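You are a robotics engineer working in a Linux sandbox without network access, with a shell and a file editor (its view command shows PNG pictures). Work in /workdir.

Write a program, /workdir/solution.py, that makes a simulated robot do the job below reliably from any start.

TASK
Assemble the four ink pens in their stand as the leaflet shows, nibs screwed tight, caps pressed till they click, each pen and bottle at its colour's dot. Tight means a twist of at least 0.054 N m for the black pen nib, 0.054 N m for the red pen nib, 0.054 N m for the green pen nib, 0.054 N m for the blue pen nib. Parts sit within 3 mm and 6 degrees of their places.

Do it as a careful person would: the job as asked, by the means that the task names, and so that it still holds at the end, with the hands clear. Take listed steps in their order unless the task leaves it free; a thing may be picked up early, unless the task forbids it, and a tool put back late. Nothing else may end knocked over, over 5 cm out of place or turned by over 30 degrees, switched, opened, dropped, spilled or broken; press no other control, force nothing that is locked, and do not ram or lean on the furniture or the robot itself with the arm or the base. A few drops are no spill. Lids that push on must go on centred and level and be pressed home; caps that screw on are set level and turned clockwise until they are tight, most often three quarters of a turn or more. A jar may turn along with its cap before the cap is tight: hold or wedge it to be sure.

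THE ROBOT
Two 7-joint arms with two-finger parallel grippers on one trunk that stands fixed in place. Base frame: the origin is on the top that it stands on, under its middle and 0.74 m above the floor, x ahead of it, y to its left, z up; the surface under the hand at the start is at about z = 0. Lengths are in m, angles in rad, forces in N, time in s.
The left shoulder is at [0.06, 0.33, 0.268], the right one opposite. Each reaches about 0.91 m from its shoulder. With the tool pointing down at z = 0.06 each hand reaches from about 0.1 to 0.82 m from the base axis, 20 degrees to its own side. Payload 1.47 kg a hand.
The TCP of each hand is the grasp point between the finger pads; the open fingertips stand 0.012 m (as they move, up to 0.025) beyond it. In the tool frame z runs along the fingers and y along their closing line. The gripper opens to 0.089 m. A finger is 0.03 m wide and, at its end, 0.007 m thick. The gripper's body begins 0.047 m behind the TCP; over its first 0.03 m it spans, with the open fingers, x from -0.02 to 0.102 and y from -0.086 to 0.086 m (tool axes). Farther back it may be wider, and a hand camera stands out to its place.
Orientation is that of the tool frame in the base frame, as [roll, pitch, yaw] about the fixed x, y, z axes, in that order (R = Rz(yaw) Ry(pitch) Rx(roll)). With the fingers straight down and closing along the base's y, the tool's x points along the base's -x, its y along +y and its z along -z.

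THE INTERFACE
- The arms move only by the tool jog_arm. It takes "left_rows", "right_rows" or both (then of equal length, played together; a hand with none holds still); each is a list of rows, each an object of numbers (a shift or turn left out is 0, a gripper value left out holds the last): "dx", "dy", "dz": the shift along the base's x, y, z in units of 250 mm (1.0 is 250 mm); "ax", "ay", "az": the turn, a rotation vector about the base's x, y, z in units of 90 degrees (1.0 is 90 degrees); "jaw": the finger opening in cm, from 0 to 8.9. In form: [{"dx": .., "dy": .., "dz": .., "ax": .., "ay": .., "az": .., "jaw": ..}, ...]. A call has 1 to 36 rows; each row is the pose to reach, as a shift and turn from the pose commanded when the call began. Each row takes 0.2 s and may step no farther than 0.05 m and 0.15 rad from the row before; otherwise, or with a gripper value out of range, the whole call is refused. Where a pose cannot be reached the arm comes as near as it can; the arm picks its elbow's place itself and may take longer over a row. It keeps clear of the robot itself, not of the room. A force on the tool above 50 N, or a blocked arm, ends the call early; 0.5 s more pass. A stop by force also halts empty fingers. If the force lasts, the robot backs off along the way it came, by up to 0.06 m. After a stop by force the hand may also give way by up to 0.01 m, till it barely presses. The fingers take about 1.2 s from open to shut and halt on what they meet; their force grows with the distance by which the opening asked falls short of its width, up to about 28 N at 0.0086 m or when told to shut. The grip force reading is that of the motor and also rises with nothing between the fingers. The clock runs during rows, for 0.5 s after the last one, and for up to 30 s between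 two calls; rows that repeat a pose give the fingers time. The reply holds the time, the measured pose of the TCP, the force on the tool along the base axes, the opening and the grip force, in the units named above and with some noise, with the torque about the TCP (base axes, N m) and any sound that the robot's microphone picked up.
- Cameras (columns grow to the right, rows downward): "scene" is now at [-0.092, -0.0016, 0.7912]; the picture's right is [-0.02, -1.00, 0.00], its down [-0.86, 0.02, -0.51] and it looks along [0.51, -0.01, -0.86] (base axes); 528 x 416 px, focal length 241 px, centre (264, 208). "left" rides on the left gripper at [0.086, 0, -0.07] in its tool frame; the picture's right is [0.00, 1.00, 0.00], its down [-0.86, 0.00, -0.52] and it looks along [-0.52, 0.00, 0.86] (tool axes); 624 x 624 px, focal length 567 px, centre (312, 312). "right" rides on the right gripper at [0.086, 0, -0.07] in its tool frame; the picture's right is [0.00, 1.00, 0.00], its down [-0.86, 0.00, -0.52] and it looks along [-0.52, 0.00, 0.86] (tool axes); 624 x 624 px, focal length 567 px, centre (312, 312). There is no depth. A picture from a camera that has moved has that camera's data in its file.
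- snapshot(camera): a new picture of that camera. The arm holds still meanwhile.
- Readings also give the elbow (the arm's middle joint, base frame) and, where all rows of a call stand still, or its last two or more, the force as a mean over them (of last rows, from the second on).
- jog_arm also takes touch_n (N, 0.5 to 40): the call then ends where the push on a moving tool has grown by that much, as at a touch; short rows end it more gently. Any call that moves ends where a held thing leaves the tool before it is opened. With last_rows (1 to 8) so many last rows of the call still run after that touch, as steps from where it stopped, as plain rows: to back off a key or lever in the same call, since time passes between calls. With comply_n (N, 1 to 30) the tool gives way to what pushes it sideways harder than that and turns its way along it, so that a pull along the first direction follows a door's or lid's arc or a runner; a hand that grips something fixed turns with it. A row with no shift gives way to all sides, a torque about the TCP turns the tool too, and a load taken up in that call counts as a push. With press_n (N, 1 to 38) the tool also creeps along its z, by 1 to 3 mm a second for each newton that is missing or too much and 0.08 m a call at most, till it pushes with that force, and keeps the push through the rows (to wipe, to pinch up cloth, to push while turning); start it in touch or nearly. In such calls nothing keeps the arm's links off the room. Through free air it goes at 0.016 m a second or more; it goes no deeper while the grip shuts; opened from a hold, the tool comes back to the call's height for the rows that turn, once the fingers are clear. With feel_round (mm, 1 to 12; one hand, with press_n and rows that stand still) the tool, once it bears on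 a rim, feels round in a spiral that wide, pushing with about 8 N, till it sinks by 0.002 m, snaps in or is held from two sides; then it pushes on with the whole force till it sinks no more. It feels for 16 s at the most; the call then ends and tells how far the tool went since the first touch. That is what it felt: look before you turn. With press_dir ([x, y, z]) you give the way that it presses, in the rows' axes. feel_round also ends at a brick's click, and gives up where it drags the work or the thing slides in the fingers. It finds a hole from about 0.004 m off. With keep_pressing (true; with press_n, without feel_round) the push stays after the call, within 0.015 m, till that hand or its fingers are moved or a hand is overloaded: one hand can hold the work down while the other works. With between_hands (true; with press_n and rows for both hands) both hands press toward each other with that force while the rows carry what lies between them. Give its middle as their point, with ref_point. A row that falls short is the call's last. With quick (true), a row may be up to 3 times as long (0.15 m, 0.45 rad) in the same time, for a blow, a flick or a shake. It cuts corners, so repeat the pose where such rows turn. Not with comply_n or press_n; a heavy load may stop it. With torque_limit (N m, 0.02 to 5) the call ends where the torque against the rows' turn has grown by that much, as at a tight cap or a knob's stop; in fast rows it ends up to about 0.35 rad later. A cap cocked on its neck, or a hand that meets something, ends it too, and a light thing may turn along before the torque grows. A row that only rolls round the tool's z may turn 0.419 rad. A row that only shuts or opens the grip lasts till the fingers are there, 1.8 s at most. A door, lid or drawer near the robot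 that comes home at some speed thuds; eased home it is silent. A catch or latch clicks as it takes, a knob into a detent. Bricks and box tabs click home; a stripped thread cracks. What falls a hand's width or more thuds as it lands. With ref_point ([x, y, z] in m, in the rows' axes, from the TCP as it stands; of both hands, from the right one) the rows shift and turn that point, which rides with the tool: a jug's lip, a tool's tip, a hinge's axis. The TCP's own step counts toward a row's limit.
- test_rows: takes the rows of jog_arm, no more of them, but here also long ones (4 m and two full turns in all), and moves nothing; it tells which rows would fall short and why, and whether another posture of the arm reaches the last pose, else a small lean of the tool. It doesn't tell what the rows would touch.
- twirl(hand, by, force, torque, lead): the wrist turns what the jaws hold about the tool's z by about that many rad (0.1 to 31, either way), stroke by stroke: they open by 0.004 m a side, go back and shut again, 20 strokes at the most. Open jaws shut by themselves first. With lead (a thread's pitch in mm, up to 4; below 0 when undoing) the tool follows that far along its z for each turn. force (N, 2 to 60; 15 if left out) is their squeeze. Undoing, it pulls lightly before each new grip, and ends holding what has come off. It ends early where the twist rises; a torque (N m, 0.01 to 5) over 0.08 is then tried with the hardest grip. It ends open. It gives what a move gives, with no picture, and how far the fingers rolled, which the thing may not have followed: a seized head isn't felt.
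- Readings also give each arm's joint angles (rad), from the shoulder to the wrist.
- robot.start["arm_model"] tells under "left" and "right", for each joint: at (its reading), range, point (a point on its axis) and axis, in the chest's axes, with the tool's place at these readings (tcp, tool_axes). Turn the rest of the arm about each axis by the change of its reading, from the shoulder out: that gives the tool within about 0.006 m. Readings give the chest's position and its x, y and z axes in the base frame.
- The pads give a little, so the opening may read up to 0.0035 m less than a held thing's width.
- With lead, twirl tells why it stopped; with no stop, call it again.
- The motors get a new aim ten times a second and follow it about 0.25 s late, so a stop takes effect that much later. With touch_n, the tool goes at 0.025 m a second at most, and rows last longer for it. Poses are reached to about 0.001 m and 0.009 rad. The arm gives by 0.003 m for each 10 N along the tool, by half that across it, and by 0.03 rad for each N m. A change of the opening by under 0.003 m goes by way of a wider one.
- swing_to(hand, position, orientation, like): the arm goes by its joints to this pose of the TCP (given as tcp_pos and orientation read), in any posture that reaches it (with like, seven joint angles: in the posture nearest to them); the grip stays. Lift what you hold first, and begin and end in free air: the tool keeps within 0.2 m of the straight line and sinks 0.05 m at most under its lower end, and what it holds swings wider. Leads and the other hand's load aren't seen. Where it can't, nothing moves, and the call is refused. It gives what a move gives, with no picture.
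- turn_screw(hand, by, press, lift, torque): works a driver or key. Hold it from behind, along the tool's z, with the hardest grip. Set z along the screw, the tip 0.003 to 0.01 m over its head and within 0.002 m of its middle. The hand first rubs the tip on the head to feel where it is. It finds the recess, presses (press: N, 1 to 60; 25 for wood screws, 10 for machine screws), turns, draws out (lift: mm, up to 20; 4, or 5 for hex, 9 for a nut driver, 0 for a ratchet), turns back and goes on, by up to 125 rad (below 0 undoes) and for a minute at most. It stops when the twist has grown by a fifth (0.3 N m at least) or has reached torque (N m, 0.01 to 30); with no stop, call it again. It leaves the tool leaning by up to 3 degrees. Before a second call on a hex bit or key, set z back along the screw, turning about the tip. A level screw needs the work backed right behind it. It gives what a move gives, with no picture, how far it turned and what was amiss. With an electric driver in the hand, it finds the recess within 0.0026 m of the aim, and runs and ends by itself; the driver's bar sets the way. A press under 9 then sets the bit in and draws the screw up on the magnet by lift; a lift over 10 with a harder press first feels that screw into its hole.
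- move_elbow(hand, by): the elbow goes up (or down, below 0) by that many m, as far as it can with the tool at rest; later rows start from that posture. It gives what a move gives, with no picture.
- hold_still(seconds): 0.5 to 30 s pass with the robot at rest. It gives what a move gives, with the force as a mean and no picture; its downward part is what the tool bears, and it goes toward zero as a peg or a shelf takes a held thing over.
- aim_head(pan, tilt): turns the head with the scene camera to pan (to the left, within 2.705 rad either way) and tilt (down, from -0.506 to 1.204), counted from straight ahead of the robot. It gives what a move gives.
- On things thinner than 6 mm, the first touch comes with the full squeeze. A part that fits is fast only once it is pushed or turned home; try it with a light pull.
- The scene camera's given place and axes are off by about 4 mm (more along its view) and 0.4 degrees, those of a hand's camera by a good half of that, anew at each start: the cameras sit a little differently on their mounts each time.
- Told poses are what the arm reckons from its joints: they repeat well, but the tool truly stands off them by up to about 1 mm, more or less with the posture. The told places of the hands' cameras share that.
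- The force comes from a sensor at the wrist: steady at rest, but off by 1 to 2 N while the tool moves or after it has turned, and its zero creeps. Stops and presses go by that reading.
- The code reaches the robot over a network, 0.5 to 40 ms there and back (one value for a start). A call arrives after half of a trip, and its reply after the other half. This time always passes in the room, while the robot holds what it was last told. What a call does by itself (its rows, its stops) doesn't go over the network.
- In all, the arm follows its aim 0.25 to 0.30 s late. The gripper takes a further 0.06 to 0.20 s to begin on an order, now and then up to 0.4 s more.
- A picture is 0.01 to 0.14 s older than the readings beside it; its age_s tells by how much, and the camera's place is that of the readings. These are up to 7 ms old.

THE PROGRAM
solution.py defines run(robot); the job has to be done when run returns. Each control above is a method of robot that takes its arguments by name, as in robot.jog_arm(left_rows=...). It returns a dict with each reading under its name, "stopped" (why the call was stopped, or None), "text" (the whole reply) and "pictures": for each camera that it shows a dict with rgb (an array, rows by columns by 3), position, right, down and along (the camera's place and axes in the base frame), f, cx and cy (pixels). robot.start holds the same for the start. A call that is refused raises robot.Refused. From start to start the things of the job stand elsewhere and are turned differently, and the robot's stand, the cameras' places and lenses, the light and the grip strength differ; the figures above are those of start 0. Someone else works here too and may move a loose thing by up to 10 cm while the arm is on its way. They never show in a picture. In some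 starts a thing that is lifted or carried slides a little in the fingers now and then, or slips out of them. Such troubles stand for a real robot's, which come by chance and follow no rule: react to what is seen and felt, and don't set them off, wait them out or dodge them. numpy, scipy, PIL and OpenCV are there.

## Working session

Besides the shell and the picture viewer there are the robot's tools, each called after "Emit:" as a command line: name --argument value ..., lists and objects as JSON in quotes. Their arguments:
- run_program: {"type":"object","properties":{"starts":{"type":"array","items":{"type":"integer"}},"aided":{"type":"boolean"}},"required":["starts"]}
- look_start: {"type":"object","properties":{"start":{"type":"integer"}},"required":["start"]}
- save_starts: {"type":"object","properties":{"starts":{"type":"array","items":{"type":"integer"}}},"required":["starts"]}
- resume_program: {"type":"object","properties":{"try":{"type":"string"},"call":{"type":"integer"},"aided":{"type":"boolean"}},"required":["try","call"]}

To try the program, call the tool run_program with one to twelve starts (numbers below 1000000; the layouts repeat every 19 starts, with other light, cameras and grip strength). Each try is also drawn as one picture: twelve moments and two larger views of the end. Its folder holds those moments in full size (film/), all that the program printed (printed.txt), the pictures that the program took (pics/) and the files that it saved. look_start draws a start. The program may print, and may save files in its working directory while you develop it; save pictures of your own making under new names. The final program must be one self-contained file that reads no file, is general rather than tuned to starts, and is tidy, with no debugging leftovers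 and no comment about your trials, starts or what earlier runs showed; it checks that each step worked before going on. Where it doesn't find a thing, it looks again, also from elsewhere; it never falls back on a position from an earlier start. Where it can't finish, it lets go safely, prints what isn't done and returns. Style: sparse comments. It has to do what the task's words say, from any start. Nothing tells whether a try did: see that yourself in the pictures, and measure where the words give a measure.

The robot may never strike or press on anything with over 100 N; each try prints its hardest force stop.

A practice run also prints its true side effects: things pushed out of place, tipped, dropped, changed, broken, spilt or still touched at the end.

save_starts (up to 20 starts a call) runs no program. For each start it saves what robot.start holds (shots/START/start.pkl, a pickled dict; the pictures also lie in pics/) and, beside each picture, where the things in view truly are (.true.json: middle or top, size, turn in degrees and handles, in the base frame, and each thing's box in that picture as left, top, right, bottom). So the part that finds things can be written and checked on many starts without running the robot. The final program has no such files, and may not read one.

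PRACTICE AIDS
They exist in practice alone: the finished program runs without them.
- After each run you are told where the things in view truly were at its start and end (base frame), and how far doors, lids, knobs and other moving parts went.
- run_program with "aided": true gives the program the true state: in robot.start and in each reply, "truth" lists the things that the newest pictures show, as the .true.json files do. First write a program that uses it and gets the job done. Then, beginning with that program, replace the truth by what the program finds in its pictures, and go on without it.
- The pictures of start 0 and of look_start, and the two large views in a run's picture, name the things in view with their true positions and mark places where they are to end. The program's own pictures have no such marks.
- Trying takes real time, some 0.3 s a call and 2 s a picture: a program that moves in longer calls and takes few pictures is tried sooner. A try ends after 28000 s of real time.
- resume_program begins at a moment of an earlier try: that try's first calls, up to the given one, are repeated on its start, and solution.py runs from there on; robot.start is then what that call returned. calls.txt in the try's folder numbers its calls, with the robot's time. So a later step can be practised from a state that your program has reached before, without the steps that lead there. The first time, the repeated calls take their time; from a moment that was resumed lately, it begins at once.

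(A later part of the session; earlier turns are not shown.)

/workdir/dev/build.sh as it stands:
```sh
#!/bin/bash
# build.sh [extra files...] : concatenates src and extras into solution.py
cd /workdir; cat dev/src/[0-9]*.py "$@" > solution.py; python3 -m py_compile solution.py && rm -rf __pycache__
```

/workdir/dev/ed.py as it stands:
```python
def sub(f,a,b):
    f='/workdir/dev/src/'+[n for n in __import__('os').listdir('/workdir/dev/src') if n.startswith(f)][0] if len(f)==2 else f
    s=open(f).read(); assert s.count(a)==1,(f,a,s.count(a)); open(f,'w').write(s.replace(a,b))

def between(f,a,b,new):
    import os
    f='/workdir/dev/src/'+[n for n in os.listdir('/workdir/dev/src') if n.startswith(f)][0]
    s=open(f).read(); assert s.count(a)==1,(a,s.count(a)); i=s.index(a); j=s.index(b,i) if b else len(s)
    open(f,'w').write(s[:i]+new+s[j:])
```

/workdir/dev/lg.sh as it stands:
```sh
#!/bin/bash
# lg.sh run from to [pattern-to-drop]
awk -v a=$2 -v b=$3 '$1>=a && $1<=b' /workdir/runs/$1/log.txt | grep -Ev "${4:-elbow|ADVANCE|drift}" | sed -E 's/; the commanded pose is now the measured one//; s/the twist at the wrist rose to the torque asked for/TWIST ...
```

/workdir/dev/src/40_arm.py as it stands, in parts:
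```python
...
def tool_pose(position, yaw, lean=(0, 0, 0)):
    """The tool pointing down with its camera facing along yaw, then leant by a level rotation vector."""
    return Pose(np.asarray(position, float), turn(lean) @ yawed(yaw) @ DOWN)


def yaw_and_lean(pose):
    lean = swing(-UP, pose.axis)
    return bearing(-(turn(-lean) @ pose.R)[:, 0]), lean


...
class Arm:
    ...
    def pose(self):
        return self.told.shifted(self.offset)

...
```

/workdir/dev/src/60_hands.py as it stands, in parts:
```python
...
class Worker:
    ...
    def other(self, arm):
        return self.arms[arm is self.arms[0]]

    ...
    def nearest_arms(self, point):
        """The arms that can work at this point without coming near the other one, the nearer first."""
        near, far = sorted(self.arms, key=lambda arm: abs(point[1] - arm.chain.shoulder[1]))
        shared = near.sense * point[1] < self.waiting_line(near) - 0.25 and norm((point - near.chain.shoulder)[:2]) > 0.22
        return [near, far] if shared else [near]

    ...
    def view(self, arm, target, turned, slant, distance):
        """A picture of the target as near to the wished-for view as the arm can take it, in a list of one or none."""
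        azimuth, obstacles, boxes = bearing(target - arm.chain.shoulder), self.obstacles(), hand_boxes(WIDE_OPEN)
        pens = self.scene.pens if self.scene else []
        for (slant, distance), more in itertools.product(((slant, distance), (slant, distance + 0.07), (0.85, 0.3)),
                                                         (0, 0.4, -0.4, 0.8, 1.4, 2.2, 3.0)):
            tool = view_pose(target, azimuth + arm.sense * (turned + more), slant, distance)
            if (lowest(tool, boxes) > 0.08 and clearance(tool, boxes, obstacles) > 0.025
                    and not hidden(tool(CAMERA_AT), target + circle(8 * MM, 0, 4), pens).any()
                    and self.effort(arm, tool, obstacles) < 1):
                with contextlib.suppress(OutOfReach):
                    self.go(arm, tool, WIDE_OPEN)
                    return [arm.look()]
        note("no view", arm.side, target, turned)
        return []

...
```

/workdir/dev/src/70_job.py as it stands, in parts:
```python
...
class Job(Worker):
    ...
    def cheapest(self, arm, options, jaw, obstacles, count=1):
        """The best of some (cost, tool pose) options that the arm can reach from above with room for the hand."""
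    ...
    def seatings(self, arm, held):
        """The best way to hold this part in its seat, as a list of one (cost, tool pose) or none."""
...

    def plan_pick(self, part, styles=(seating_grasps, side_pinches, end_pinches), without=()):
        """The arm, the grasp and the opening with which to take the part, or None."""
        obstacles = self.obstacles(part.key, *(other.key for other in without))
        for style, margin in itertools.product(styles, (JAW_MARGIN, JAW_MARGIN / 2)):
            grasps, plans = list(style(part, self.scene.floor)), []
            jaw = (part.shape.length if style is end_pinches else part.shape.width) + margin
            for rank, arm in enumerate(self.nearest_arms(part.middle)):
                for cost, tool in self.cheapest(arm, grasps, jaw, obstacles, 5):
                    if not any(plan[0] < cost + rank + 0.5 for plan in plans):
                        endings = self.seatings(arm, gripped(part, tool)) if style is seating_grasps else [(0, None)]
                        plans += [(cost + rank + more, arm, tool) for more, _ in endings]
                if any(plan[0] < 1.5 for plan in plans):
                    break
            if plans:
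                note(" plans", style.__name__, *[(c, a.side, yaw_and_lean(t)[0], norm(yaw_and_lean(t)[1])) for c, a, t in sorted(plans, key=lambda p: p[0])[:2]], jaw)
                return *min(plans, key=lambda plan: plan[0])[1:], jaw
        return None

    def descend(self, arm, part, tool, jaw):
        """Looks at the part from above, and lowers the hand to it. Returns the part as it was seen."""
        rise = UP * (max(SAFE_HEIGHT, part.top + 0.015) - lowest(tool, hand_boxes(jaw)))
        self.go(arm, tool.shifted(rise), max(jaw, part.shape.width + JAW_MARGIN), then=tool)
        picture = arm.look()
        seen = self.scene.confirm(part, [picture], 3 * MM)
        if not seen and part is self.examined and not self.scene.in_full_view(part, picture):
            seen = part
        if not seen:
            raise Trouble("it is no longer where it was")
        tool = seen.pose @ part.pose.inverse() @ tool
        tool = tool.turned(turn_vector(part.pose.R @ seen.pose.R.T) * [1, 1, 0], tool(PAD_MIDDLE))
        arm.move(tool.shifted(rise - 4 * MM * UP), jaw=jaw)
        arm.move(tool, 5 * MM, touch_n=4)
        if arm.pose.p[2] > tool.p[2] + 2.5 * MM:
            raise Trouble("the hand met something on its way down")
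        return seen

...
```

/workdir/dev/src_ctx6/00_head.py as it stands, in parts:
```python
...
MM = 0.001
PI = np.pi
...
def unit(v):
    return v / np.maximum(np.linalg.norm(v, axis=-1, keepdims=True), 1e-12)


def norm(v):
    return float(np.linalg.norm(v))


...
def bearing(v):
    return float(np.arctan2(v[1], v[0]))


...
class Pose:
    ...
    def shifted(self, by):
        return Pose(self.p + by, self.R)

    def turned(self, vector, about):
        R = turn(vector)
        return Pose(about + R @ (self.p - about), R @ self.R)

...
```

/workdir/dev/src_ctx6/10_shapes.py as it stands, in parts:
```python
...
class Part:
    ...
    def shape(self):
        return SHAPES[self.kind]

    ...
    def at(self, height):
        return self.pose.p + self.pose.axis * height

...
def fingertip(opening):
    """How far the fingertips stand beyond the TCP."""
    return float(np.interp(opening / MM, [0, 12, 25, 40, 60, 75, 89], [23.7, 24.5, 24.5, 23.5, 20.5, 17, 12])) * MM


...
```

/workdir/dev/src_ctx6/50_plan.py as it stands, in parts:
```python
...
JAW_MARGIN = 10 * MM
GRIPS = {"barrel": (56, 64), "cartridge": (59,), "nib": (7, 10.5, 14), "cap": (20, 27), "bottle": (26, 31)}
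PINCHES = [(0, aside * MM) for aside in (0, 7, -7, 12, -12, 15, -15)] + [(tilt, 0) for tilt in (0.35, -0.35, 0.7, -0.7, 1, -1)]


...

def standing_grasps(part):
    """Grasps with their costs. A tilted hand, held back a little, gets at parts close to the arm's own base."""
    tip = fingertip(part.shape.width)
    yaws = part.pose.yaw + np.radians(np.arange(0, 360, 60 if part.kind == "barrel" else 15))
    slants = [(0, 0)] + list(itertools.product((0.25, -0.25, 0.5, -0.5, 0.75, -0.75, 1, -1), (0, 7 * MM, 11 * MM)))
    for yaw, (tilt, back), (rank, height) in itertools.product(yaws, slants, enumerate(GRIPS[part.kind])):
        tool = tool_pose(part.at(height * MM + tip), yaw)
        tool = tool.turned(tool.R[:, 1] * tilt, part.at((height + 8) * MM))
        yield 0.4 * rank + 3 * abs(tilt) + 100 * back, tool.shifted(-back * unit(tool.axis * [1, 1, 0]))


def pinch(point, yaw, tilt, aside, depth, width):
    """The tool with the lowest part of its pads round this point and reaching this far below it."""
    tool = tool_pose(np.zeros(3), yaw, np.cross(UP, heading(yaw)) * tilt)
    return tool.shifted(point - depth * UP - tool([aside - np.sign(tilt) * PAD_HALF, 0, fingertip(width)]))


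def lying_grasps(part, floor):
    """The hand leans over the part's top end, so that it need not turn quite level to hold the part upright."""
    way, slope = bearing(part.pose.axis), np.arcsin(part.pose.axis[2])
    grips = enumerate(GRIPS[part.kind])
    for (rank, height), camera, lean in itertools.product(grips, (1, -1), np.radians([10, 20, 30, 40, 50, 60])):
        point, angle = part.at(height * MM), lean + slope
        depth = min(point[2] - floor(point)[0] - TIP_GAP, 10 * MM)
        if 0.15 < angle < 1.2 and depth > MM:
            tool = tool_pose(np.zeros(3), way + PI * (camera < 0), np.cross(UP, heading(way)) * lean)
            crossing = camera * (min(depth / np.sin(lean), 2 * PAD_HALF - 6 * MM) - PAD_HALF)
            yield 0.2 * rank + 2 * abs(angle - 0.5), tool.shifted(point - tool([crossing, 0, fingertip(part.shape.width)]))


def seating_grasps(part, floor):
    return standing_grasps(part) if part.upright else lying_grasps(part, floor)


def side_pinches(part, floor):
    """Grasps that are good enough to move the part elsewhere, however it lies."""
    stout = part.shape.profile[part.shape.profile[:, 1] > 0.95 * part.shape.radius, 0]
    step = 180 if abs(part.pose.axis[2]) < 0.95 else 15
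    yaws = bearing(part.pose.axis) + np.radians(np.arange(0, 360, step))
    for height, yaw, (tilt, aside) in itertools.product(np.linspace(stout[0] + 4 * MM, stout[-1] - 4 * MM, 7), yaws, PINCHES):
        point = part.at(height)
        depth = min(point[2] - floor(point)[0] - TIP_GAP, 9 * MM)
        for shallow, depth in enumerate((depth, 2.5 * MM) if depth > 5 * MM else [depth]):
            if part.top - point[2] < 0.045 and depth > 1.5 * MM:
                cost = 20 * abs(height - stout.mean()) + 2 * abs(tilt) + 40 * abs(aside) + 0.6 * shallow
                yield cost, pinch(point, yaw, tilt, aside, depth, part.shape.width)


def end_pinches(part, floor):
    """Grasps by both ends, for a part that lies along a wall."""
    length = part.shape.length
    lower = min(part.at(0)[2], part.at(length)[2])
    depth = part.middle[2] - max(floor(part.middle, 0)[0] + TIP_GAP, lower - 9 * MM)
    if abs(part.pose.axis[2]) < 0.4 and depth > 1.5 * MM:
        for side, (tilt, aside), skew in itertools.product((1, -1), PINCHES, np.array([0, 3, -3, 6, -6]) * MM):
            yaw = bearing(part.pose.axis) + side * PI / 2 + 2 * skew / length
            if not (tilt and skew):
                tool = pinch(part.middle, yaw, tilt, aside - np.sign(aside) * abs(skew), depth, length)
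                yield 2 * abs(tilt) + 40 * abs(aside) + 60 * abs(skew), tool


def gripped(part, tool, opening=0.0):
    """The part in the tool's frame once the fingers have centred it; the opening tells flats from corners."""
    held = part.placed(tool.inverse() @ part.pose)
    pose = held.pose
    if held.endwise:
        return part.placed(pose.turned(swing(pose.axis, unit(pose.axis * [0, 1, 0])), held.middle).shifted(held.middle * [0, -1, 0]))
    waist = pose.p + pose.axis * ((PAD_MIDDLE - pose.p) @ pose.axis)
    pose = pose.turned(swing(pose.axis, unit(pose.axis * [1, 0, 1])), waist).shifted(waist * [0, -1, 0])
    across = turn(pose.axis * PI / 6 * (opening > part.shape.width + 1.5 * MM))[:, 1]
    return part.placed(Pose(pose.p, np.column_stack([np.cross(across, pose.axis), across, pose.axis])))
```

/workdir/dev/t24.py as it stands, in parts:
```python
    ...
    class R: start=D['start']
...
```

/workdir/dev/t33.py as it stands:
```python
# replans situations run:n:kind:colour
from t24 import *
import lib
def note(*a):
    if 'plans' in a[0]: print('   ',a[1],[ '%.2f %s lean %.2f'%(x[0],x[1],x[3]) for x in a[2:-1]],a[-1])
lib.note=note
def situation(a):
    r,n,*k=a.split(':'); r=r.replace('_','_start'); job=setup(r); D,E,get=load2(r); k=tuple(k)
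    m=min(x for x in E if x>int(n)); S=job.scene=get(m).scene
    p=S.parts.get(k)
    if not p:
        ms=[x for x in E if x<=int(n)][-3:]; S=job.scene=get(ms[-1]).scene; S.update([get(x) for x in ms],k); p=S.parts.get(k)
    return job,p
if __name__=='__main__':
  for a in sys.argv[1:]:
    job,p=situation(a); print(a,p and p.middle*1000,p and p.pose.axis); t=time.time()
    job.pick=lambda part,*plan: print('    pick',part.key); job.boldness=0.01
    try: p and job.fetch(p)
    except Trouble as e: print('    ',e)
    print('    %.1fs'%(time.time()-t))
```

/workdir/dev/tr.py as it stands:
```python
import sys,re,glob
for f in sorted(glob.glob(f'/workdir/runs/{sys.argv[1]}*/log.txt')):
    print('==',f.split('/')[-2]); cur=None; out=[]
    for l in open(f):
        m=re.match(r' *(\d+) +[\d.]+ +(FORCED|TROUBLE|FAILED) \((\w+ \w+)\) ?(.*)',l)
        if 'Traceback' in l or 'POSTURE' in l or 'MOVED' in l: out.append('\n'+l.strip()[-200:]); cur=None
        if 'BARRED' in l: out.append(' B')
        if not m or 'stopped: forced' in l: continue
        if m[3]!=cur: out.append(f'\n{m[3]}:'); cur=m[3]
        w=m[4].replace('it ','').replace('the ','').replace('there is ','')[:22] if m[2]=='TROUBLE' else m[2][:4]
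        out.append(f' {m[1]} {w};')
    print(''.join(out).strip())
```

```bash
cd /workdir/dev && W=170 ./lg.sh 023_start9 265 500 'confirm|spotted|drift' | head -70; W=200 ./lg.sh 023_start1 55 60; W=200 ./lg.sh 023_start14 714 720
```

```text
 268 382.1 shut 8.30 [ 0.15 -0.03 82.97] [-0.1 0.1 0. ]
 269 383.4 ADVANCE (cartridge green) None 1
 272 390.2 FORCED (cartridge green) [ 324.47 -169.81 155.55]
 272 390.2 TROUBLE (cartridge green) the left arm was stopped: forced
 274 392.5 ADVANCE (cartridge green) None 0
 274 392.5 seated? green-cartridge@[ 305.9 -206. 66. ] t0 [0. 0. 0.] [ 0. 0. 1000.] 0.00 0.00 0
 281 401.8 seated? green-cartridge@[ 305.9 -206. 66. ] t0 [ 0.23 0.56 -1.9 ] [ 4.9 13.33 999.9 ] 0.14 0.35 2
 281 401.8 no view right [ 0.31 -0.21 0.02] 1.00
 281 401.8 no view right [ 0.31 -0.21 0.02] 1.60
 281 401.8 no view right [ 0.31 -0.21 0.02] 2.20
 281 401.8 no view left [ 0.31 -0.21 0.02] 1.00
 281 401.8 no view left [ 0.31 -0.21 0.02] 1.60
 281 401.8 no view left [ 0.31 -0.21 0.02] 2.20
 281 401.8 no view right [ 0.31 -0.21 0.02] 3.80
 281 401.8 no view right [ 0.31 -0.21 0.02] 4.40
 281 401.8 no view right [ 0.31 -0.21 0.02] 5.00
 281 401.8 no view left [ 0.31 -0.21 0.02] 3.80
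 281 401.8 no view left [ 0.31 -0.21 0.02] 4.40
 281 401.8 no view left [ 0.31 -0.21 0.02] 5.00
 293 413.6 ADVANCE (cartridge green) green-cartridge@[ 381.7 -179. 3.7] t90 0
 293 413.6 FETCH green-cartridge@[ 381.7 -179. 3.7] t90 true [-1.65 1.02 0.3 ] 90 -14.00 -103.15
 293 413.6 plans seating_grasps (1.77 right -1.80 0.34) 0.01
 300 427.4 shut 8.30 [46.76 -0.02 44.18] [-0.2 0.1 0. ]
 301 428.7 ADVANCE (cartridge green) None 1
 307 437.7 true in hand [ 1.16 -0.02 -0.89] tilt 0
 307 437.7 in hand [-1.84 0.33 6.76] 0.00 0.82 0.74 30
 314 446.6 true in hand [ 2.85 -0.69 -7.18] tilt 0
 314 446.6 in hand [ 0.09 0.01 -0.06] 0.00 0.83 0.83 30
 316 450.1 lowered 86.68 54.93 [-0.2 0.2 1. ]
 317 451.4 lowered 86.65 54.93 [-0.2 0.5 1.2]
 323 455.4 true in hand [ 2.88 -0.4 -7.15] tilt 0
 323 455.4 in hand [ 0.08 -0.08 -0.09] 0.00 0.85 0.85 10
 325 458.7 lowered 86.30 54.91 [-0.3 0.2 1.7]
 326 459.8 lowered 86.13 54.91 [-0.2 0.3 1.6]
 332 464.0 true in hand [ 2.81 -0.42 -7.02] tilt 0
 332 464.0 in hand [ 0.03 -0.18 -0.08] 0.00 0.86 0.86 10
 334 466.9 lowered 90.36 54.92 [-0.1 0.1 0.9]
 340 470.9 true in hand [ 2.42 -0.75 -7.57] tilt 0
 340 470.9 in hand [-0.02 0.27 -0.11] 0.00 0.85 0.85 10
 342 475.9 lowered 55.01 54.99 [0. 0.1 0.1]
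 345 479.0 seated? green-cartridge@[ 305.9 -206. 66. ] t0 [0.21 0.06 1.32] [ 1.01 0.3 1000. ] 0.00 0.21 1
 350 484.6 seated? green-cartridge@[ 305.9 -206. 66. ] t0 [ 0.05 0.13 -1.1 ] [ 0.9 2.46 1000. ] 0.17 0.35 2
 350 484.6 TROUBLE (cartridge green) it is not in its seat
 350 484.6 ADVANCE (cartridge green) None 0
 350 484.6 seated? green-cartridge@[ 305.9 -206. 66. ] t0 [0. 0. 0.] [ 0. 0. 1000.] 0.00 0.00 0
 354 488.7 seated? green-cartridge@[ 305.9 -206. 66. ] t0 [-0.06 -0.05 -1.36] [ -1.49 -1.37 1000. ] 0.18 0.41 2
 354 488.7 no view right [ 0.31 -0.21 0.02] 1.00
 354 488.7 no view right [ 0.31 -0.21 0.02] 1.60
 354 488.7 no view right [ 0.31 -0.21 0.02] 2.20
 354 488.7 no view left [ 0.31 -0.21 0.02] 1.00
 354 488.7 no view left [ 0.31 -0.21 0.02] 1.60
 354 488.7 no view left [ 0.31 -0.21 0.02] 2.20
 354 488.7 no view right [ 0.31 -0.21 0.02] 3.80
 354 488.7 no view right [ 0.31 -0.21 0.02] 4.40
 354 488.7 no view right [ 0.31 -0.21 0.02] 5.00
 354 488.7 no view left [ 0.31 -0.21 0.02] 3.80
 354 488.7 no view left [ 0.31 -0.21 0.02] 4.40
 354 488.7 no view left [ 0.31 -0.21 0.02] 5.00
 366 500.9 ADVANCE (cartridge green) green-cartridge@[ 282.6 -221.6 32.6] t90 0
 366 500.9 FETCH green-cartridge@[ 282.6 -221.6 32.6] t90 true [-0.63 0.55 -0.59] 90 160.00 69.63
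 366 500.9 plans end_pinches (2.84 right 2.62 0.00) 0.08
 373 511.4 shut 75.60 [-3.08 37.63 13.81] [0. 0.2 1.2]
 374 512.8 ADVANCE (cartridge green) None 1
 374 512.8 plans seating_grasps (0.75 right -2.08 0.52) 0.01
 378 522.9 set down green-cartridge@[430.5 -80.6 5.7] t90
 380 525.5 TROUBLE (cartridge green) it does not go in as it was held
 381 527.8 ADVANCE (cartridge green) None 0
 395 543.6 ADVANCE (cartridge green) green-cartridge@[432.2 -82.1 3.8] t90 0
 395 543.6 FETCH green-cartridge@[432.2 -82.1 3.8] t90 true [-2.23 1.06 0.18] 90 160.00 -109.68
 395 543.6 plans seating_grasps (0.36 right -1.91 0.52) 0.01
 55 70.9 shut 17.30 [-0.16 -0.48 80.18] [-0.3 -0.1 0.2]
 58 76.9 ! jog_arm ['heard: thud'] stopped in row 15 (left hand): the held thing left the tool
 58 76.9 TROUBLE (barrel black) the left arm was stopped: stopped in row 15 (left hand): the held thing left the tool
 716 1077.9 shut 33.70 [ 0.1 0.51 49.72] [-0.5 0. 0.2]
 718 1081.2 ! jog_arm [] stopped in row 4 (right hand): the held thing left the tool
 718 1081.2 TROUBLE (bottle sepia) the right arm was stopped: stopped in row 4 (right hand): the held thing left the tool
```

```bash
cd /workdir/dev && python3 - <<'E'
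from ed import *
sub('60','''        pens = self.scene.pens if self.scene else []
''','''        pens = [pen for pen in self.scene.pens if norm((pen.middle - target)[:2]) > 0.02] if self.scene else []
''')
E
./build.sh && (time python3 t24.py 021_start11 021_start5 021_start6 021_start13 021_start18 023_start16 023_start4 023_start10) 2>&1 | cut -c1-700
```

```text
021_start11 bar l0.2 105-140 n18; bar l0.0 105-140 n19; bar l0.3 105-186 n24; bar l0.2 105-186 n27 B; car l0.0 105-137 n19; car l0.3 105-150 n18; car l0.0 105-140 n22; car l0.0 105-166 n25; nib r0.0 150-153 n22; nib r0.0 105-120 n13; nib r0.0 105-120 n13; nib NOPLAN; cap r0.0 149-150 n26; cap r0.0 150-151 n21; cap r0.0 150-152 n21; cap r0.0 150-158 n16; bot r0.0 150-150 n15; bot r0.0 150-159 n19 maxT 0.1
021_start5 bar l0.0 105-111 n20; bar l0.0 105-109 n19; bar l0.3 105-144 n19; bar l0.2 105-139 n22; car l0.0 105-114 n27; car l0.2 120-138 n14; car l0.0 105-111 n19; car l0.0 105-125 n21; nib r0.0 105-120 n25; nib r0.0 105-120 n14; nib r0.2 120-129 n14; nib r1.0 108-135 n26; cap r0.3 150-179 n21; cap r0.0 150-159 n31; cap r0.0 150-154 n20; cap r0.0 150-152 n27; bot r0.3 150-154 n13; bot l0.0 150-167 n28 maxT 0.1
021_start6 bar l0.0 105-113 n18; bar l0.0 105-111 n18; bar l0.2 105-143 n19; bar l0.0 105-150 n22; car l0.0 105-117 n18; car l0.2 120-144 n18; car l0.0 105-114 n17; car l0.0 105-129 n19; nib r0.0 105-120 n18; nib r0.3 120-131 n19; nib r0.5 120-126 n21; nib r0.2 120-121 n12; cap r0.9 110-154 n36; cap r0.3 150-160 n23; cap r0.0 150-150 n21; cap r1.0 127-150 n26; bot r0.0 150-154 n27; bot l0.0 150-155 n18 maxT 0.2
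021_start13 bar l0.0 105-106 n16; bar l0.0 105-106 n19; bar l0.0 105-133 n22; bar l0.0 105-129 n24; car l0.0 105-111 n14; car l0.0 120-141 n17; car l0.0 105-109 n19; car l0.0 105-119 n21; nib r0.0 105-120 n20; nib r0.0 105-121 n17; nib r0.2 120-124 n20; nib NOPLAN; cap r0.3 150-168 n24; cap r0.0 150-155 n23; cap r1.0 148-160 n35; cap r0.0 150-153 n18; bot r0.0 150-151 n29; bot l0.0 150-153 n14 maxT 0.2
021_start18 bar l0.3 105-130 n35; bar l0.0 105-150 n23; bar r0.0 105-115 n43; bar r0.0 105-120 n23; car l0.0 105-128 n26; car r0.0 120-124 n24; car l0.0 105-150 n28; car r0.0 105-123 n28; nib r0.0 105-125 n22; nib r0.0 105-124 n27; nib r0.0 119-121 n26; nib r0.2 118-120 n23; cap r0.0 150-157 n26; cap r0.0 150-162 n25; cap r0.0 150-173 n28; cap r0.0 150-180 n30; bot r0.0 150-153 n33; bot r0.0 150-157 n30 maxT 0.2
023_start16 bar l0.0 105-108 n35; bar l0.0 105-107 n20; bar l0.5 105-122 n22; bar l0.2 105-128 n24; car l0.2 105-110 n15; car l0.5 120-137 n17; car l0.0 105-110 n21; car l0.0 105-126 n23; nib r0.0 105-124 n20; nib r0.0 105-129 n19; nib r0.2 120-131 n12; nib r0.5 120-140 n14; cap r0.5 150-215 n23; cap r0.3 150-169 n22; cap r0.2 150-159 n20; cap r0.0 149-150 n20; bot r0.0 150-159 n23; bot l0.0 150-161 n17 maxT 0.2
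023_start4 bar l0.2 105-111 n15; bar l0.0 105-115 n32; bar l0.5 105-158 n22; bar l0.2 105-159 n23; car l0.2 105-124 n13; car l0.5 105-144 n17; car l0.0 105-123 n27; car l0.2 105-142 n20; nib r0.0 105-120 n28; nib r0.3 120-125 n20; nib r0.5 120-130 n13; nib r0.5 120-126 n15; cap r0.5 150-165 n30; cap r0.5 150-157 n23; cap r0.3 149-150 n23; cap r0.0 150-157 n30; bot r0.0 150-160 n19; bot l0.0 360-370 n12 maxT 0.2
023_start10 bar l0.0 105-115 n15; bar l0.0 105-113 n18; bar l0.2 105-148 n23; bar l0.3 105-152 n23; car l0.0 105-121 n13; car l0.3 105-134 n16; car l0.0 105-116 n19; car l0.0 105-135 n21; nib NOPLAN; nib r0.0 105-122 n19; nib r0.2 120-126 n16; nib r0.5 120-126 n11; cap r0.9 110-153 n32; cap NOPLAN; cap r0.0 149-150 n28; cap r0.0 150-150 n16; bot r0.0 150-157 n20; bot l0.0 150-159 n16 maxT 0.2

real	1m7.283s
user	1m6.724s
sys	0m0.317s
```

```bash
cd /workdir/dev && python3 tr.py 021; W=200 ./lg.sh 023_start4 735 900 'confirm|drift' | head -50
```

```text
== 021_start1

== 021_start11
B B B
nib blue: 304 does not go in as was ;
== 021_start12

== 021_start13
nib blue: 304 does not go in as was ;
== 021_start15

== 021_start18
B B B
barrel green: 93 left arm was stopped: ; B B B
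cartridge blue: 206 does not go in as was ;
== 021_start2

== 021_start3

== 021_start5

== 021_start6

== 021_start7

== 021_start9

 738 1083.1 shut 33.60 [ 0.02 0.16 49.96] [ 0.2 0. -0.2]
 739 1084.4 ADVANCE (bottle sepia) None 1
 741 1089.7 ! jog_arm ['heard: thud'] None
 741 1089.7 FORCED (bottle sepia) [261.01 -26.85 191.18]
 741 1089.7 TROUBLE (bottle sepia) the right arm was stopped: forced
 743 1092.2 ADVANCE (bottle sepia) None 0
 753 1105.6 spotted white-bottle@[298.7 -30.5 32. ] t0 (0.73 2.11) 0.96
 753 1105.6 spotted sepia-bottle@[255.1 -83.4 16.9] t90 (0.54 1.79) 0.86
 761 1116.2 spotted white-bottle@[298.9 -30.7 32.3] t0 (0.68 2.28) 0.98
 761 1116.2 spotted sepia-bottle@[256.1 -83.5 17.9] t91 (0.55 1.99) 0.84
 761 1116.2 ADVANCE (bottle sepia) sepia-bottle@[256.1 -83.5 17.9] t91 0
 761 1116.2 FETCH sepia-bottle@[256.1 -83.5 17.9] t91 true [ 0.9 -0.49 -0.89] 90 -6.00 -96.53
 761 1116.2 TROUBLE (bottle sepia) there is no room to get at it
 761 1116.2 FAILED (bottle sepia)
 761 1116.2 ADVANCE (bottle white) white-bottle@[298.9 -30.7 32.3] t0 0
 761 1116.2 plans seating_grasps (3.94 left 1.00 0.00) (3.96 left -2.13 0.00) 0.04
 769 1143.0 shut 33.60 [ 0.27 -0.44 50.16] [-0.2 0.1 0.3]
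 770 1144.3 ADVANCE (bottle white) None 1
 773 1152.5 BARRED the left arm fell short [ 205.41 -215.72 94.16] [-0. 0. -1.]
 773 1152.5 ADVANCE (bottle white) None 1
 773 1152.5 BARRED the left arm has no clear way [ 205.61 -215.72 94.16] [ 0. 0. -1.]
 773 1152.5 ADVANCE (bottle white) None 1
 776 1159.8 BARRED the left arm fell short [ 205.44 -215.95 94.16] [-0. -0. -1.]
 776 1159.8 ADVANCE (bottle white) None 1
 779 1162.7 BARRED the left arm fell short [ 205.41 -215.92 94.16] [-0. -0. -1.]
 779 1162.7 ADVANCE (bottle white) None 1
 779 1162.7 BARRED the left arm has no clear way [ 205.61 -215.92 94.16] [ 0. -0. -1.]
 779 1162.7 ADVANCE (bottle white) None 1
 779 1162.7 BARRED the left arm has no clear way [ 205.58 -215.95 94.16] [ 0. -0. -1.]
 779 1162.7 ADVANCE (bottle white) None 1
 783 1167.3 true in hand [ 0.21 0.14 -0.08] tilt 0
 783 1167.3 in hand [-0.57 -0.08 0.19] -0.00 0.90 0.90 6
 785 1171.3 lowered 6.53 6 [-0.2 -0.2 -0.5]
 788 1174.0 seated? white-bottle@[ 205.5 -215.8 38. ] t0 [ 0.13 -0.3 0.02] [ 0.38 -1.75 1000. ] 0.69 1.00 1
 788 1174.0 ADVANCE (bottle white) white-bottle@[ 205.6 -216.1 38. ] t0 0
 791 1181.3 END done 17 real 1246.69 cpu 105.98
```

```bash
cd /workdir/dev && python3 - <<'E'
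from ed import *
between('50','def standing_grasps(part):','def pinch(','''def standing_grasps(part):
    """A tilted hand, held back a little, gets at places close to the arm's own base."""
    def grasp(yaw):
        tool = tool_pose(part.at(height * MM + fingertip(part.shape.width)), yaw)
        tool = tool.turned(tool.R[:, 1] * tilt, part.at((height + 8) * MM))
        return tool.shifted(-back * unit(tool.axis * [1, 1, 0]))

    yaws = part.pose.yaw + np.radians(np.arange(0, 360, 60 if part.kind == "barrel" else 15))
    for (tilt, back), (rank, height) in itertools.product(SLANTS, enumerate(GRIPS[part.kind])):
        yield 0.4 * rank + 3 * abs(tilt) + 100 * back, [grasp(yaw) for yaw in yaws]


''')
sub('50','''PINCHES = [(0, aside * MM) for aside in (0, 7, -7, 12, -12, 15, -15)] + [(tilt, 0) for tilt in (0.35, -0.35, 0.7, -0.7, 1, -1)]
''','''SLANTS = [(0, 0)] + list(itertools.product((0.25, -0.25, 0.5, -0.5, 0.75, -0.75, 1, -1), (0, 7 * MM, 11 * MM)))
PINCHES = ([(0, aside * MM) for aside in (0, 7, -7, 12, -12, 15, -15)]
           + [(tilt, 0) for tilt in (0.35, -0.35, 0.7, -0.7, 1, -1)])
''')
sub('50','''            yield 0.2 * rank + 2 * abs(angle - 0.5), tool.shifted(point - tool([crossing, 0, fingertip(part.shape.width)]))
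''','''            tool = tool.shifted(point - tool([crossing, 0, fingertip(part.shape.width)]))
            yield 0.2 * rank + 2 * abs(angle - 0.5), [tool]
''')
sub('50','''def seating_grasps(part, floor):
''','''def seating_grasps(part, floor):
    """Ways to hold the part for its seat: each with its cost and the tool poses that take it up that way."""
''')
sub('50','''    for height, yaw, (tilt, aside) in itertools.product(np.linspace(stout[0] + 4 * MM, stout[-1] - 4 * MM, 7), yaws, PINCHES):''',
'''    for height, (tilt, aside) in itertools.product(np.linspace(stout[0] + 4 * MM, stout[-1] - 4 * MM, 7), PINCHES):''')
sub('50','''yield cost, pinch(point, yaw, tilt, aside, depth, part.shape.width)''','''yield cost, [pinch(point, yaw, tilt, aside, depth, part.shape.width) for yaw in yaws]''')
between('50','''        for side, (tilt, aside), skew in''','def gripped(','''        for (tilt, aside), skew in itertools.product(PINCHES, np.array([0, 3, -3, 6, -6]) * MM):
            yaws = bearing(part.pose.axis) + 2 * skew / length + np.array([PI, -PI]) / 2
            if not (tilt and skew):
                yield (2 * abs(tilt) + 40 * abs(aside) + 60 * abs(skew),
                       [pinch(part.middle, yaw, tilt, aside - np.sign(aside) * abs(skew), depth, length) for yaw in yaws])


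''')
between('70','    def plan_pick(','    def descend(','''    def plan_pick(self, part, styles=(seating_grasps, side_pinches, end_pinches), without=()):
        """The arm, the grasp and the opening with which to take the part, or None."""
        def promising(cost):
            return all(cost + 0.5 < plan[0] for plan in plans)

        obstacles, arms = self.obstacles(part.key, *(other.key for other in without)), self.nearest_arms(part.middle)
        for style, margin in itertools.product(styles, (JAW_MARGIN, JAW_MARGIN / 2)):
            jaw, plans = (part.shape.length if style is end_pinches else part.shape.width) + margin, []
            ways = [(cost + rank + self.boldness * self.random.random(), arm, tools)
                    for cost, tools in style(part, self.scene.floor) for rank, arm in enumerate(arms)]
            for least, arm, tools in sorted(ways, key=lambda way: way[0]):
                if not promising(least):
                    break
                for cost, tool in self.cheapest(arm, [(least, tool) for tool in tools], jaw, obstacles):
                    if style is not seating_grasps:
                        plans.append((cost, arm, tool))
                    elif promising(cost):
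                        plans += [(cost + more, arm, tool) for more, _ in self.seatings(arm, gripped(part, tool))]
            if plans:
                note(" plans", style.__name__, *[(c, a.side, yaw_and_lean(t)[0], norm(yaw_and_lean(t)[1])) for c, a, t in sorted(plans, key=lambda p: p[0])[:2]], jaw)
                return *min(plans, key=lambda plan: plan[0])[1:], jaw
        return None

''')
E
./build.sh && (time python3 t24.py 021_start11 021_start5 021_start6 021_start13 021_start18 023_start16 023_start4 023_start10) 2>&1 | sed 's/ [0-9]*-[0-9]* n[0-9]*//g' | cut -c1-700
```

```text
021_start11 bar l0.0; bar l0.0; bar l0.3; bar l0.2 B; car l0.0; car l0.2; car l0.0; car l0.0; nib r0.0; nib r0.0; nib r0.0; nib NOPLAN; cap r0.0; cap r0.0; cap r0.0; cap r0.0; bot r0.0; bot r0.0 maxT 0.2
021_start5 bar l0.0; bar l0.0; bar l0.3; bar l0.2; car l0.0; car l0.2; car l0.0; car l0.0; nib r0.0; nib r0.0; nib r0.0; nib r1.0; cap r0.3; cap r0.0; cap r0.0; cap r0.0; bot r0.3; bot l0.0 maxT 0.2
021_start6 bar l0.0; bar l0.0; bar l0.2; bar l0.0; car l0.0; car l0.0; car l0.0; car l0.0; nib r0.0; nib r0.3; nib r0.3; nib r0.2; cap r0.9; cap r0.3; cap r0.0; cap r1.0; bot r0.0; bot l0.0 maxT 0.3
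021_start13 bar l0.0; bar l0.0; bar l0.0; bar l0.0; car l0.0; car l0.0; car l0.0; car l0.0; nib r0.0; nib r0.0; nib r0.2; nib NOPLAN; cap r0.3; cap r0.0; cap r1.0; cap r0.0; bot r0.0; bot l0.0 maxT 0.3
021_start18 bar l0.3; bar l0.0; bar r0.0; bar r0.0; car l0.0; car r0.0; car l0.0; car r0.0; nib r0.0; nib r0.0; nib r0.0; nib r0.0; cap r0.0; cap r0.0; cap r0.0; cap r0.0; bot r0.0; bot r0.0 maxT 0.3
023_start16 bar l0.0; bar l0.0; bar l0.5; bar l0.2; car l0.2; car l0.5; car l0.0; car l0.0; nib r0.0; nib r0.0; nib r0.2; nib r0.5; cap r0.5; cap r0.3; cap r0.0; cap r0.0; bot r0.0; bot l0.0 maxT 0.3
023_start4 bar l0.2; bar l0.0; bar l0.5; bar l0.2; car l0.2; car l0.5; car l0.0; car l0.3; nib r0.0; nib r0.3; nib r0.5; nib r0.5; cap r0.5; cap r0.3; cap r0.3; cap r0.0; bot r0.0; bot r0.5 maxT 0.3
023_start10 bar l0.0; bar l0.0; bar l0.2; bar l0.3; car l0.0; car l0.3; car l0.0; car l0.0; nib NOPLAN; nib r0.0; nib r0.2; nib r0.5; cap r0.9; cap NOPLAN; cap r0.0; cap r0.0; bot r0.0; bot l0.0 maxT 0.3

real	1m1.939s
user	1m1.141s
sys	0m0.338s
```

```bash
cd /workdir/dev && ls ../runs | grep -E '^01[569]' | tr '\n' ' '; (time python3 t24.py 021_start2 021_start3 021_start7 021_start9 021_start15 023_start1 023_start12 023_start14 $(cd ../runs; ls -d 01[569]_start0 01[569]_start8 01[569]_start17 | sort -u -t_ -k2)) 2>&1 | sed 's/ 1[0-9]*-[0-9]* n[0-9]*//g' | cut -c1-700; python3 t33.py 023_4:761:bottle:sepia 023_18:100:barrel:red 023_18:130:barrel:red 023_12:238:barrel:blue 023_4:525:nib:green; ./build.sh dev/x_log.py dev/x_force.py
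```

```text
015_start0 015_start10 015_start14 015_start16 015_start4 015_start8 016_start10 016_start14 019_start10 019_start13 019_start14 019_start16 019_start4 019_start5 ls: cannot access '01[569]_start17': No such file or directory
021_start2 bar l0.0; bar l0.0; bar l0.2; bar l0.2; car l0.3; car l0.2; car l0.0; car l0.0; nib r0.0; nib r0.0; nib r0.0; nib r0.5; cap r0.2; cap r0.0; cap r0.0; cap r0.0; bot r0.0; bot l0.0 maxT 0.2
021_start3 bar l0.0; bar l0.0; bar l0.3; bar l0.0; car l0.0; car l0.0; car l0.0; car l0.0; nib r0.0; nib r0.0; nib r0.2; nib r0.5; cap r0.5; cap r0.0; cap r0.0; cap r0.0; bot r0.0; bot l0.0 maxT 0.2
021_start7 bar l0.0; bar l0.0; bar l0.0; bar l0.0; car l0.0; car l0.0; car l0.0; car l0.0; nib r0.0; nib r0.0; nib r0.0; nib r0.0; cap r0.5; cap r0.0; cap r0.0; cap r1.0; bot r0.0; bot l0.0 maxT 0.2
021_start9 bar l0.0; bar l0.0; bar l0.3; bar l0.2 B; car l0.0; car l0.0; car l0.0; car l0.0; nib r0.0; nib r0.0; nib r0.9; nib r0.3; cap r0.2; cap r0.0; cap r0.0; cap r0.0; bot r0.0; bot r0.0 maxT 0.3
021_start15 bar l0.0; bar l0.0; bar l0.2; bar l0.3; car l0.0; car l0.2; car l0.0; car l0.0; nib r1.0 B; nib r0.0; nib r0.2; nib r0.3; cap r0.5; cap r0.2; cap r0.0; cap r0.0; bot r0.0; bot l0.0 maxT 0.3
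023_start1 bar l0.0; bar l0.0; bar l0.0; bar l0.0; car l0.0; car l0.0; car l0.0; car l0.0; nib r0.0; nib r0.0; nib r0.2; nib r0.5; cap r0.3; cap r0.0; cap r0.0; cap r0.0; bot r0.0; bot l0.0 maxT 0.3
023_start12 bar l0.0; bar l0.0; bar l0.0; bar l0.0; car l0.0; car l0.0; car l0.0; car l0.0; nib r0.0; nib r0.0; nib r0.0; nib r0.3; cap r0.3; cap r0.0; cap r0.0; cap r0.0; bot r0.0; bot r0.0 maxT 0.3
023_start14 bar l0.0; bar l0.0; bar l0.0; bar l0.0; car l0.0; car l0.0; car l0.0; car l0.0; nib r0.0; nib r0.0; nib r1.4; nib r0.5; cap r0.2; cap r0.0; cap r0.0; cap r0.0; bot r0.0; bot r0.0 maxT 0.3
015_start0 bar l0.0; bar l0.0; bar l0.3; bar l0.2; car l0.2; car l0.2; car l0.0; car l0.0; nib r0.0; nib r0.0; nib r0.0; nib r0.3; cap NOPLAN; cap r0.0; cap r0.0; cap r0.0; bot r0.0; bot l0.0 maxT 0.3
015_start8 bar l0.0; bar l0.0; bar l0.3; bar l0.0; car l0.2; car l0.3; car l0.0; car l0.0; nib r1.0; nib r0.3; nib r0.3; nib r0.5; cap r0.3; cap r0.0; cap r0.0; cap r0.0; bot r0.0; bot l0.0 maxT 0.3

real	1m4.185s
user	1m3.107s
sys	0m0.530s
023_4:761:bottle:sepia [256.1  -83.51  17.89] [-0.11 -0.99 -0.02]
     there is no room to get at it
    21.3s
023_18:100:barrel:red [280.48 178.08  23.47] [-0.04  0.92 -0.39]
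    side_pinches ['0.28 left lean 0.00'] 0.027000000000000003
    pick ('barrel', 'red')
    0.1s
023_18:130:barrel:red [370.75 193.84   8.57] [ 1.    0.06 -0.  ]
    seating_grasps ['2.40 left lean 1.05'] 0.027000000000000003
    pick ('barrel', 'red')
    0.6s
023_12:238:barrel:blue [359.6  -65.43   9.17] [ 0.08 -1.   -0.  ]
    side_pinches ['2.17 right lean 0.00', '2.17 right lean 0.00'] 0.022000000000000002
    pick ('barrel', 'blue')
    2.3s
023_4:525:nib:green [ 288.51 -234.2     7.55] [-0.69  0.72  0.  ]
    side_pinches ['1.01 right lean 0.00', '1.07 right lean 0.00'] 0.025
    pick ('nib', 'green')
    0.5s
```

```bash
cd /workdir/dev && grep -h -B1 -A12 "FETCH green-nib" ../runs/023_start14/log.txt ../runs/016_start14/log.txt | cut -c1-170; cat ../solution.py | tail -3
```

```text
 521  773.7 ADVANCE (nib green) green-nib@[ 274.9 -314.1    7.3] t108 0
 521  773.7  FETCH green-nib@[ 274.9 -314.1    7.3] t108 true [ 0.15  0.05 -0.25] 108 -12.000 67.465
 521  773.7  plans seating_grasps (1.962 right -1.964 0.524) 0.020
 525  780.1   confirm green-nib@[ 274.9 -314.1    7.3] t108 [-0.26 -0.25  0.07] 0.773 1.000 0.961
 528  787.5  shut 15.100 [-10.93   0.07  26.27] [ 0.1 -0.1  0. ]
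 529  788.8 ADVANCE (nib green) None 1
 538  801.2   true in hand [-0.48 -0.1  -1.21] tilt 1
 538  801.2  in hand [-0.22 -0.35 -0.07] 0.002 0.874 0.874 6
 538  801.2  drift [0.56 0.76 0.12] 0.944
 540  804.7  lowered 91.459 91.586 [-0.3  0.1  0. ]
 543  808.1   seated? green-nib@[ 305.9 -105.5  110.3] t0 [-0.08  0.22  0.65] [  -1.55    2.09 1000.  ] 0.468 0.914 1
 543  808.1 ADVANCE (nib green) green-nib@[ 305.9 -105.3  110.9] t0 0
 543  808.1 ADVANCE (nib green) green-nib@[ 305.9 -105.3  110.9] t0 0
 543  808.1 ADVANCE (nib blue) blue-nib@[ 239.  -315.8   20.8] t0 0
            if key not in self.scene.seated: note('FAILED',key)
    return True
Job.step=_step2
```

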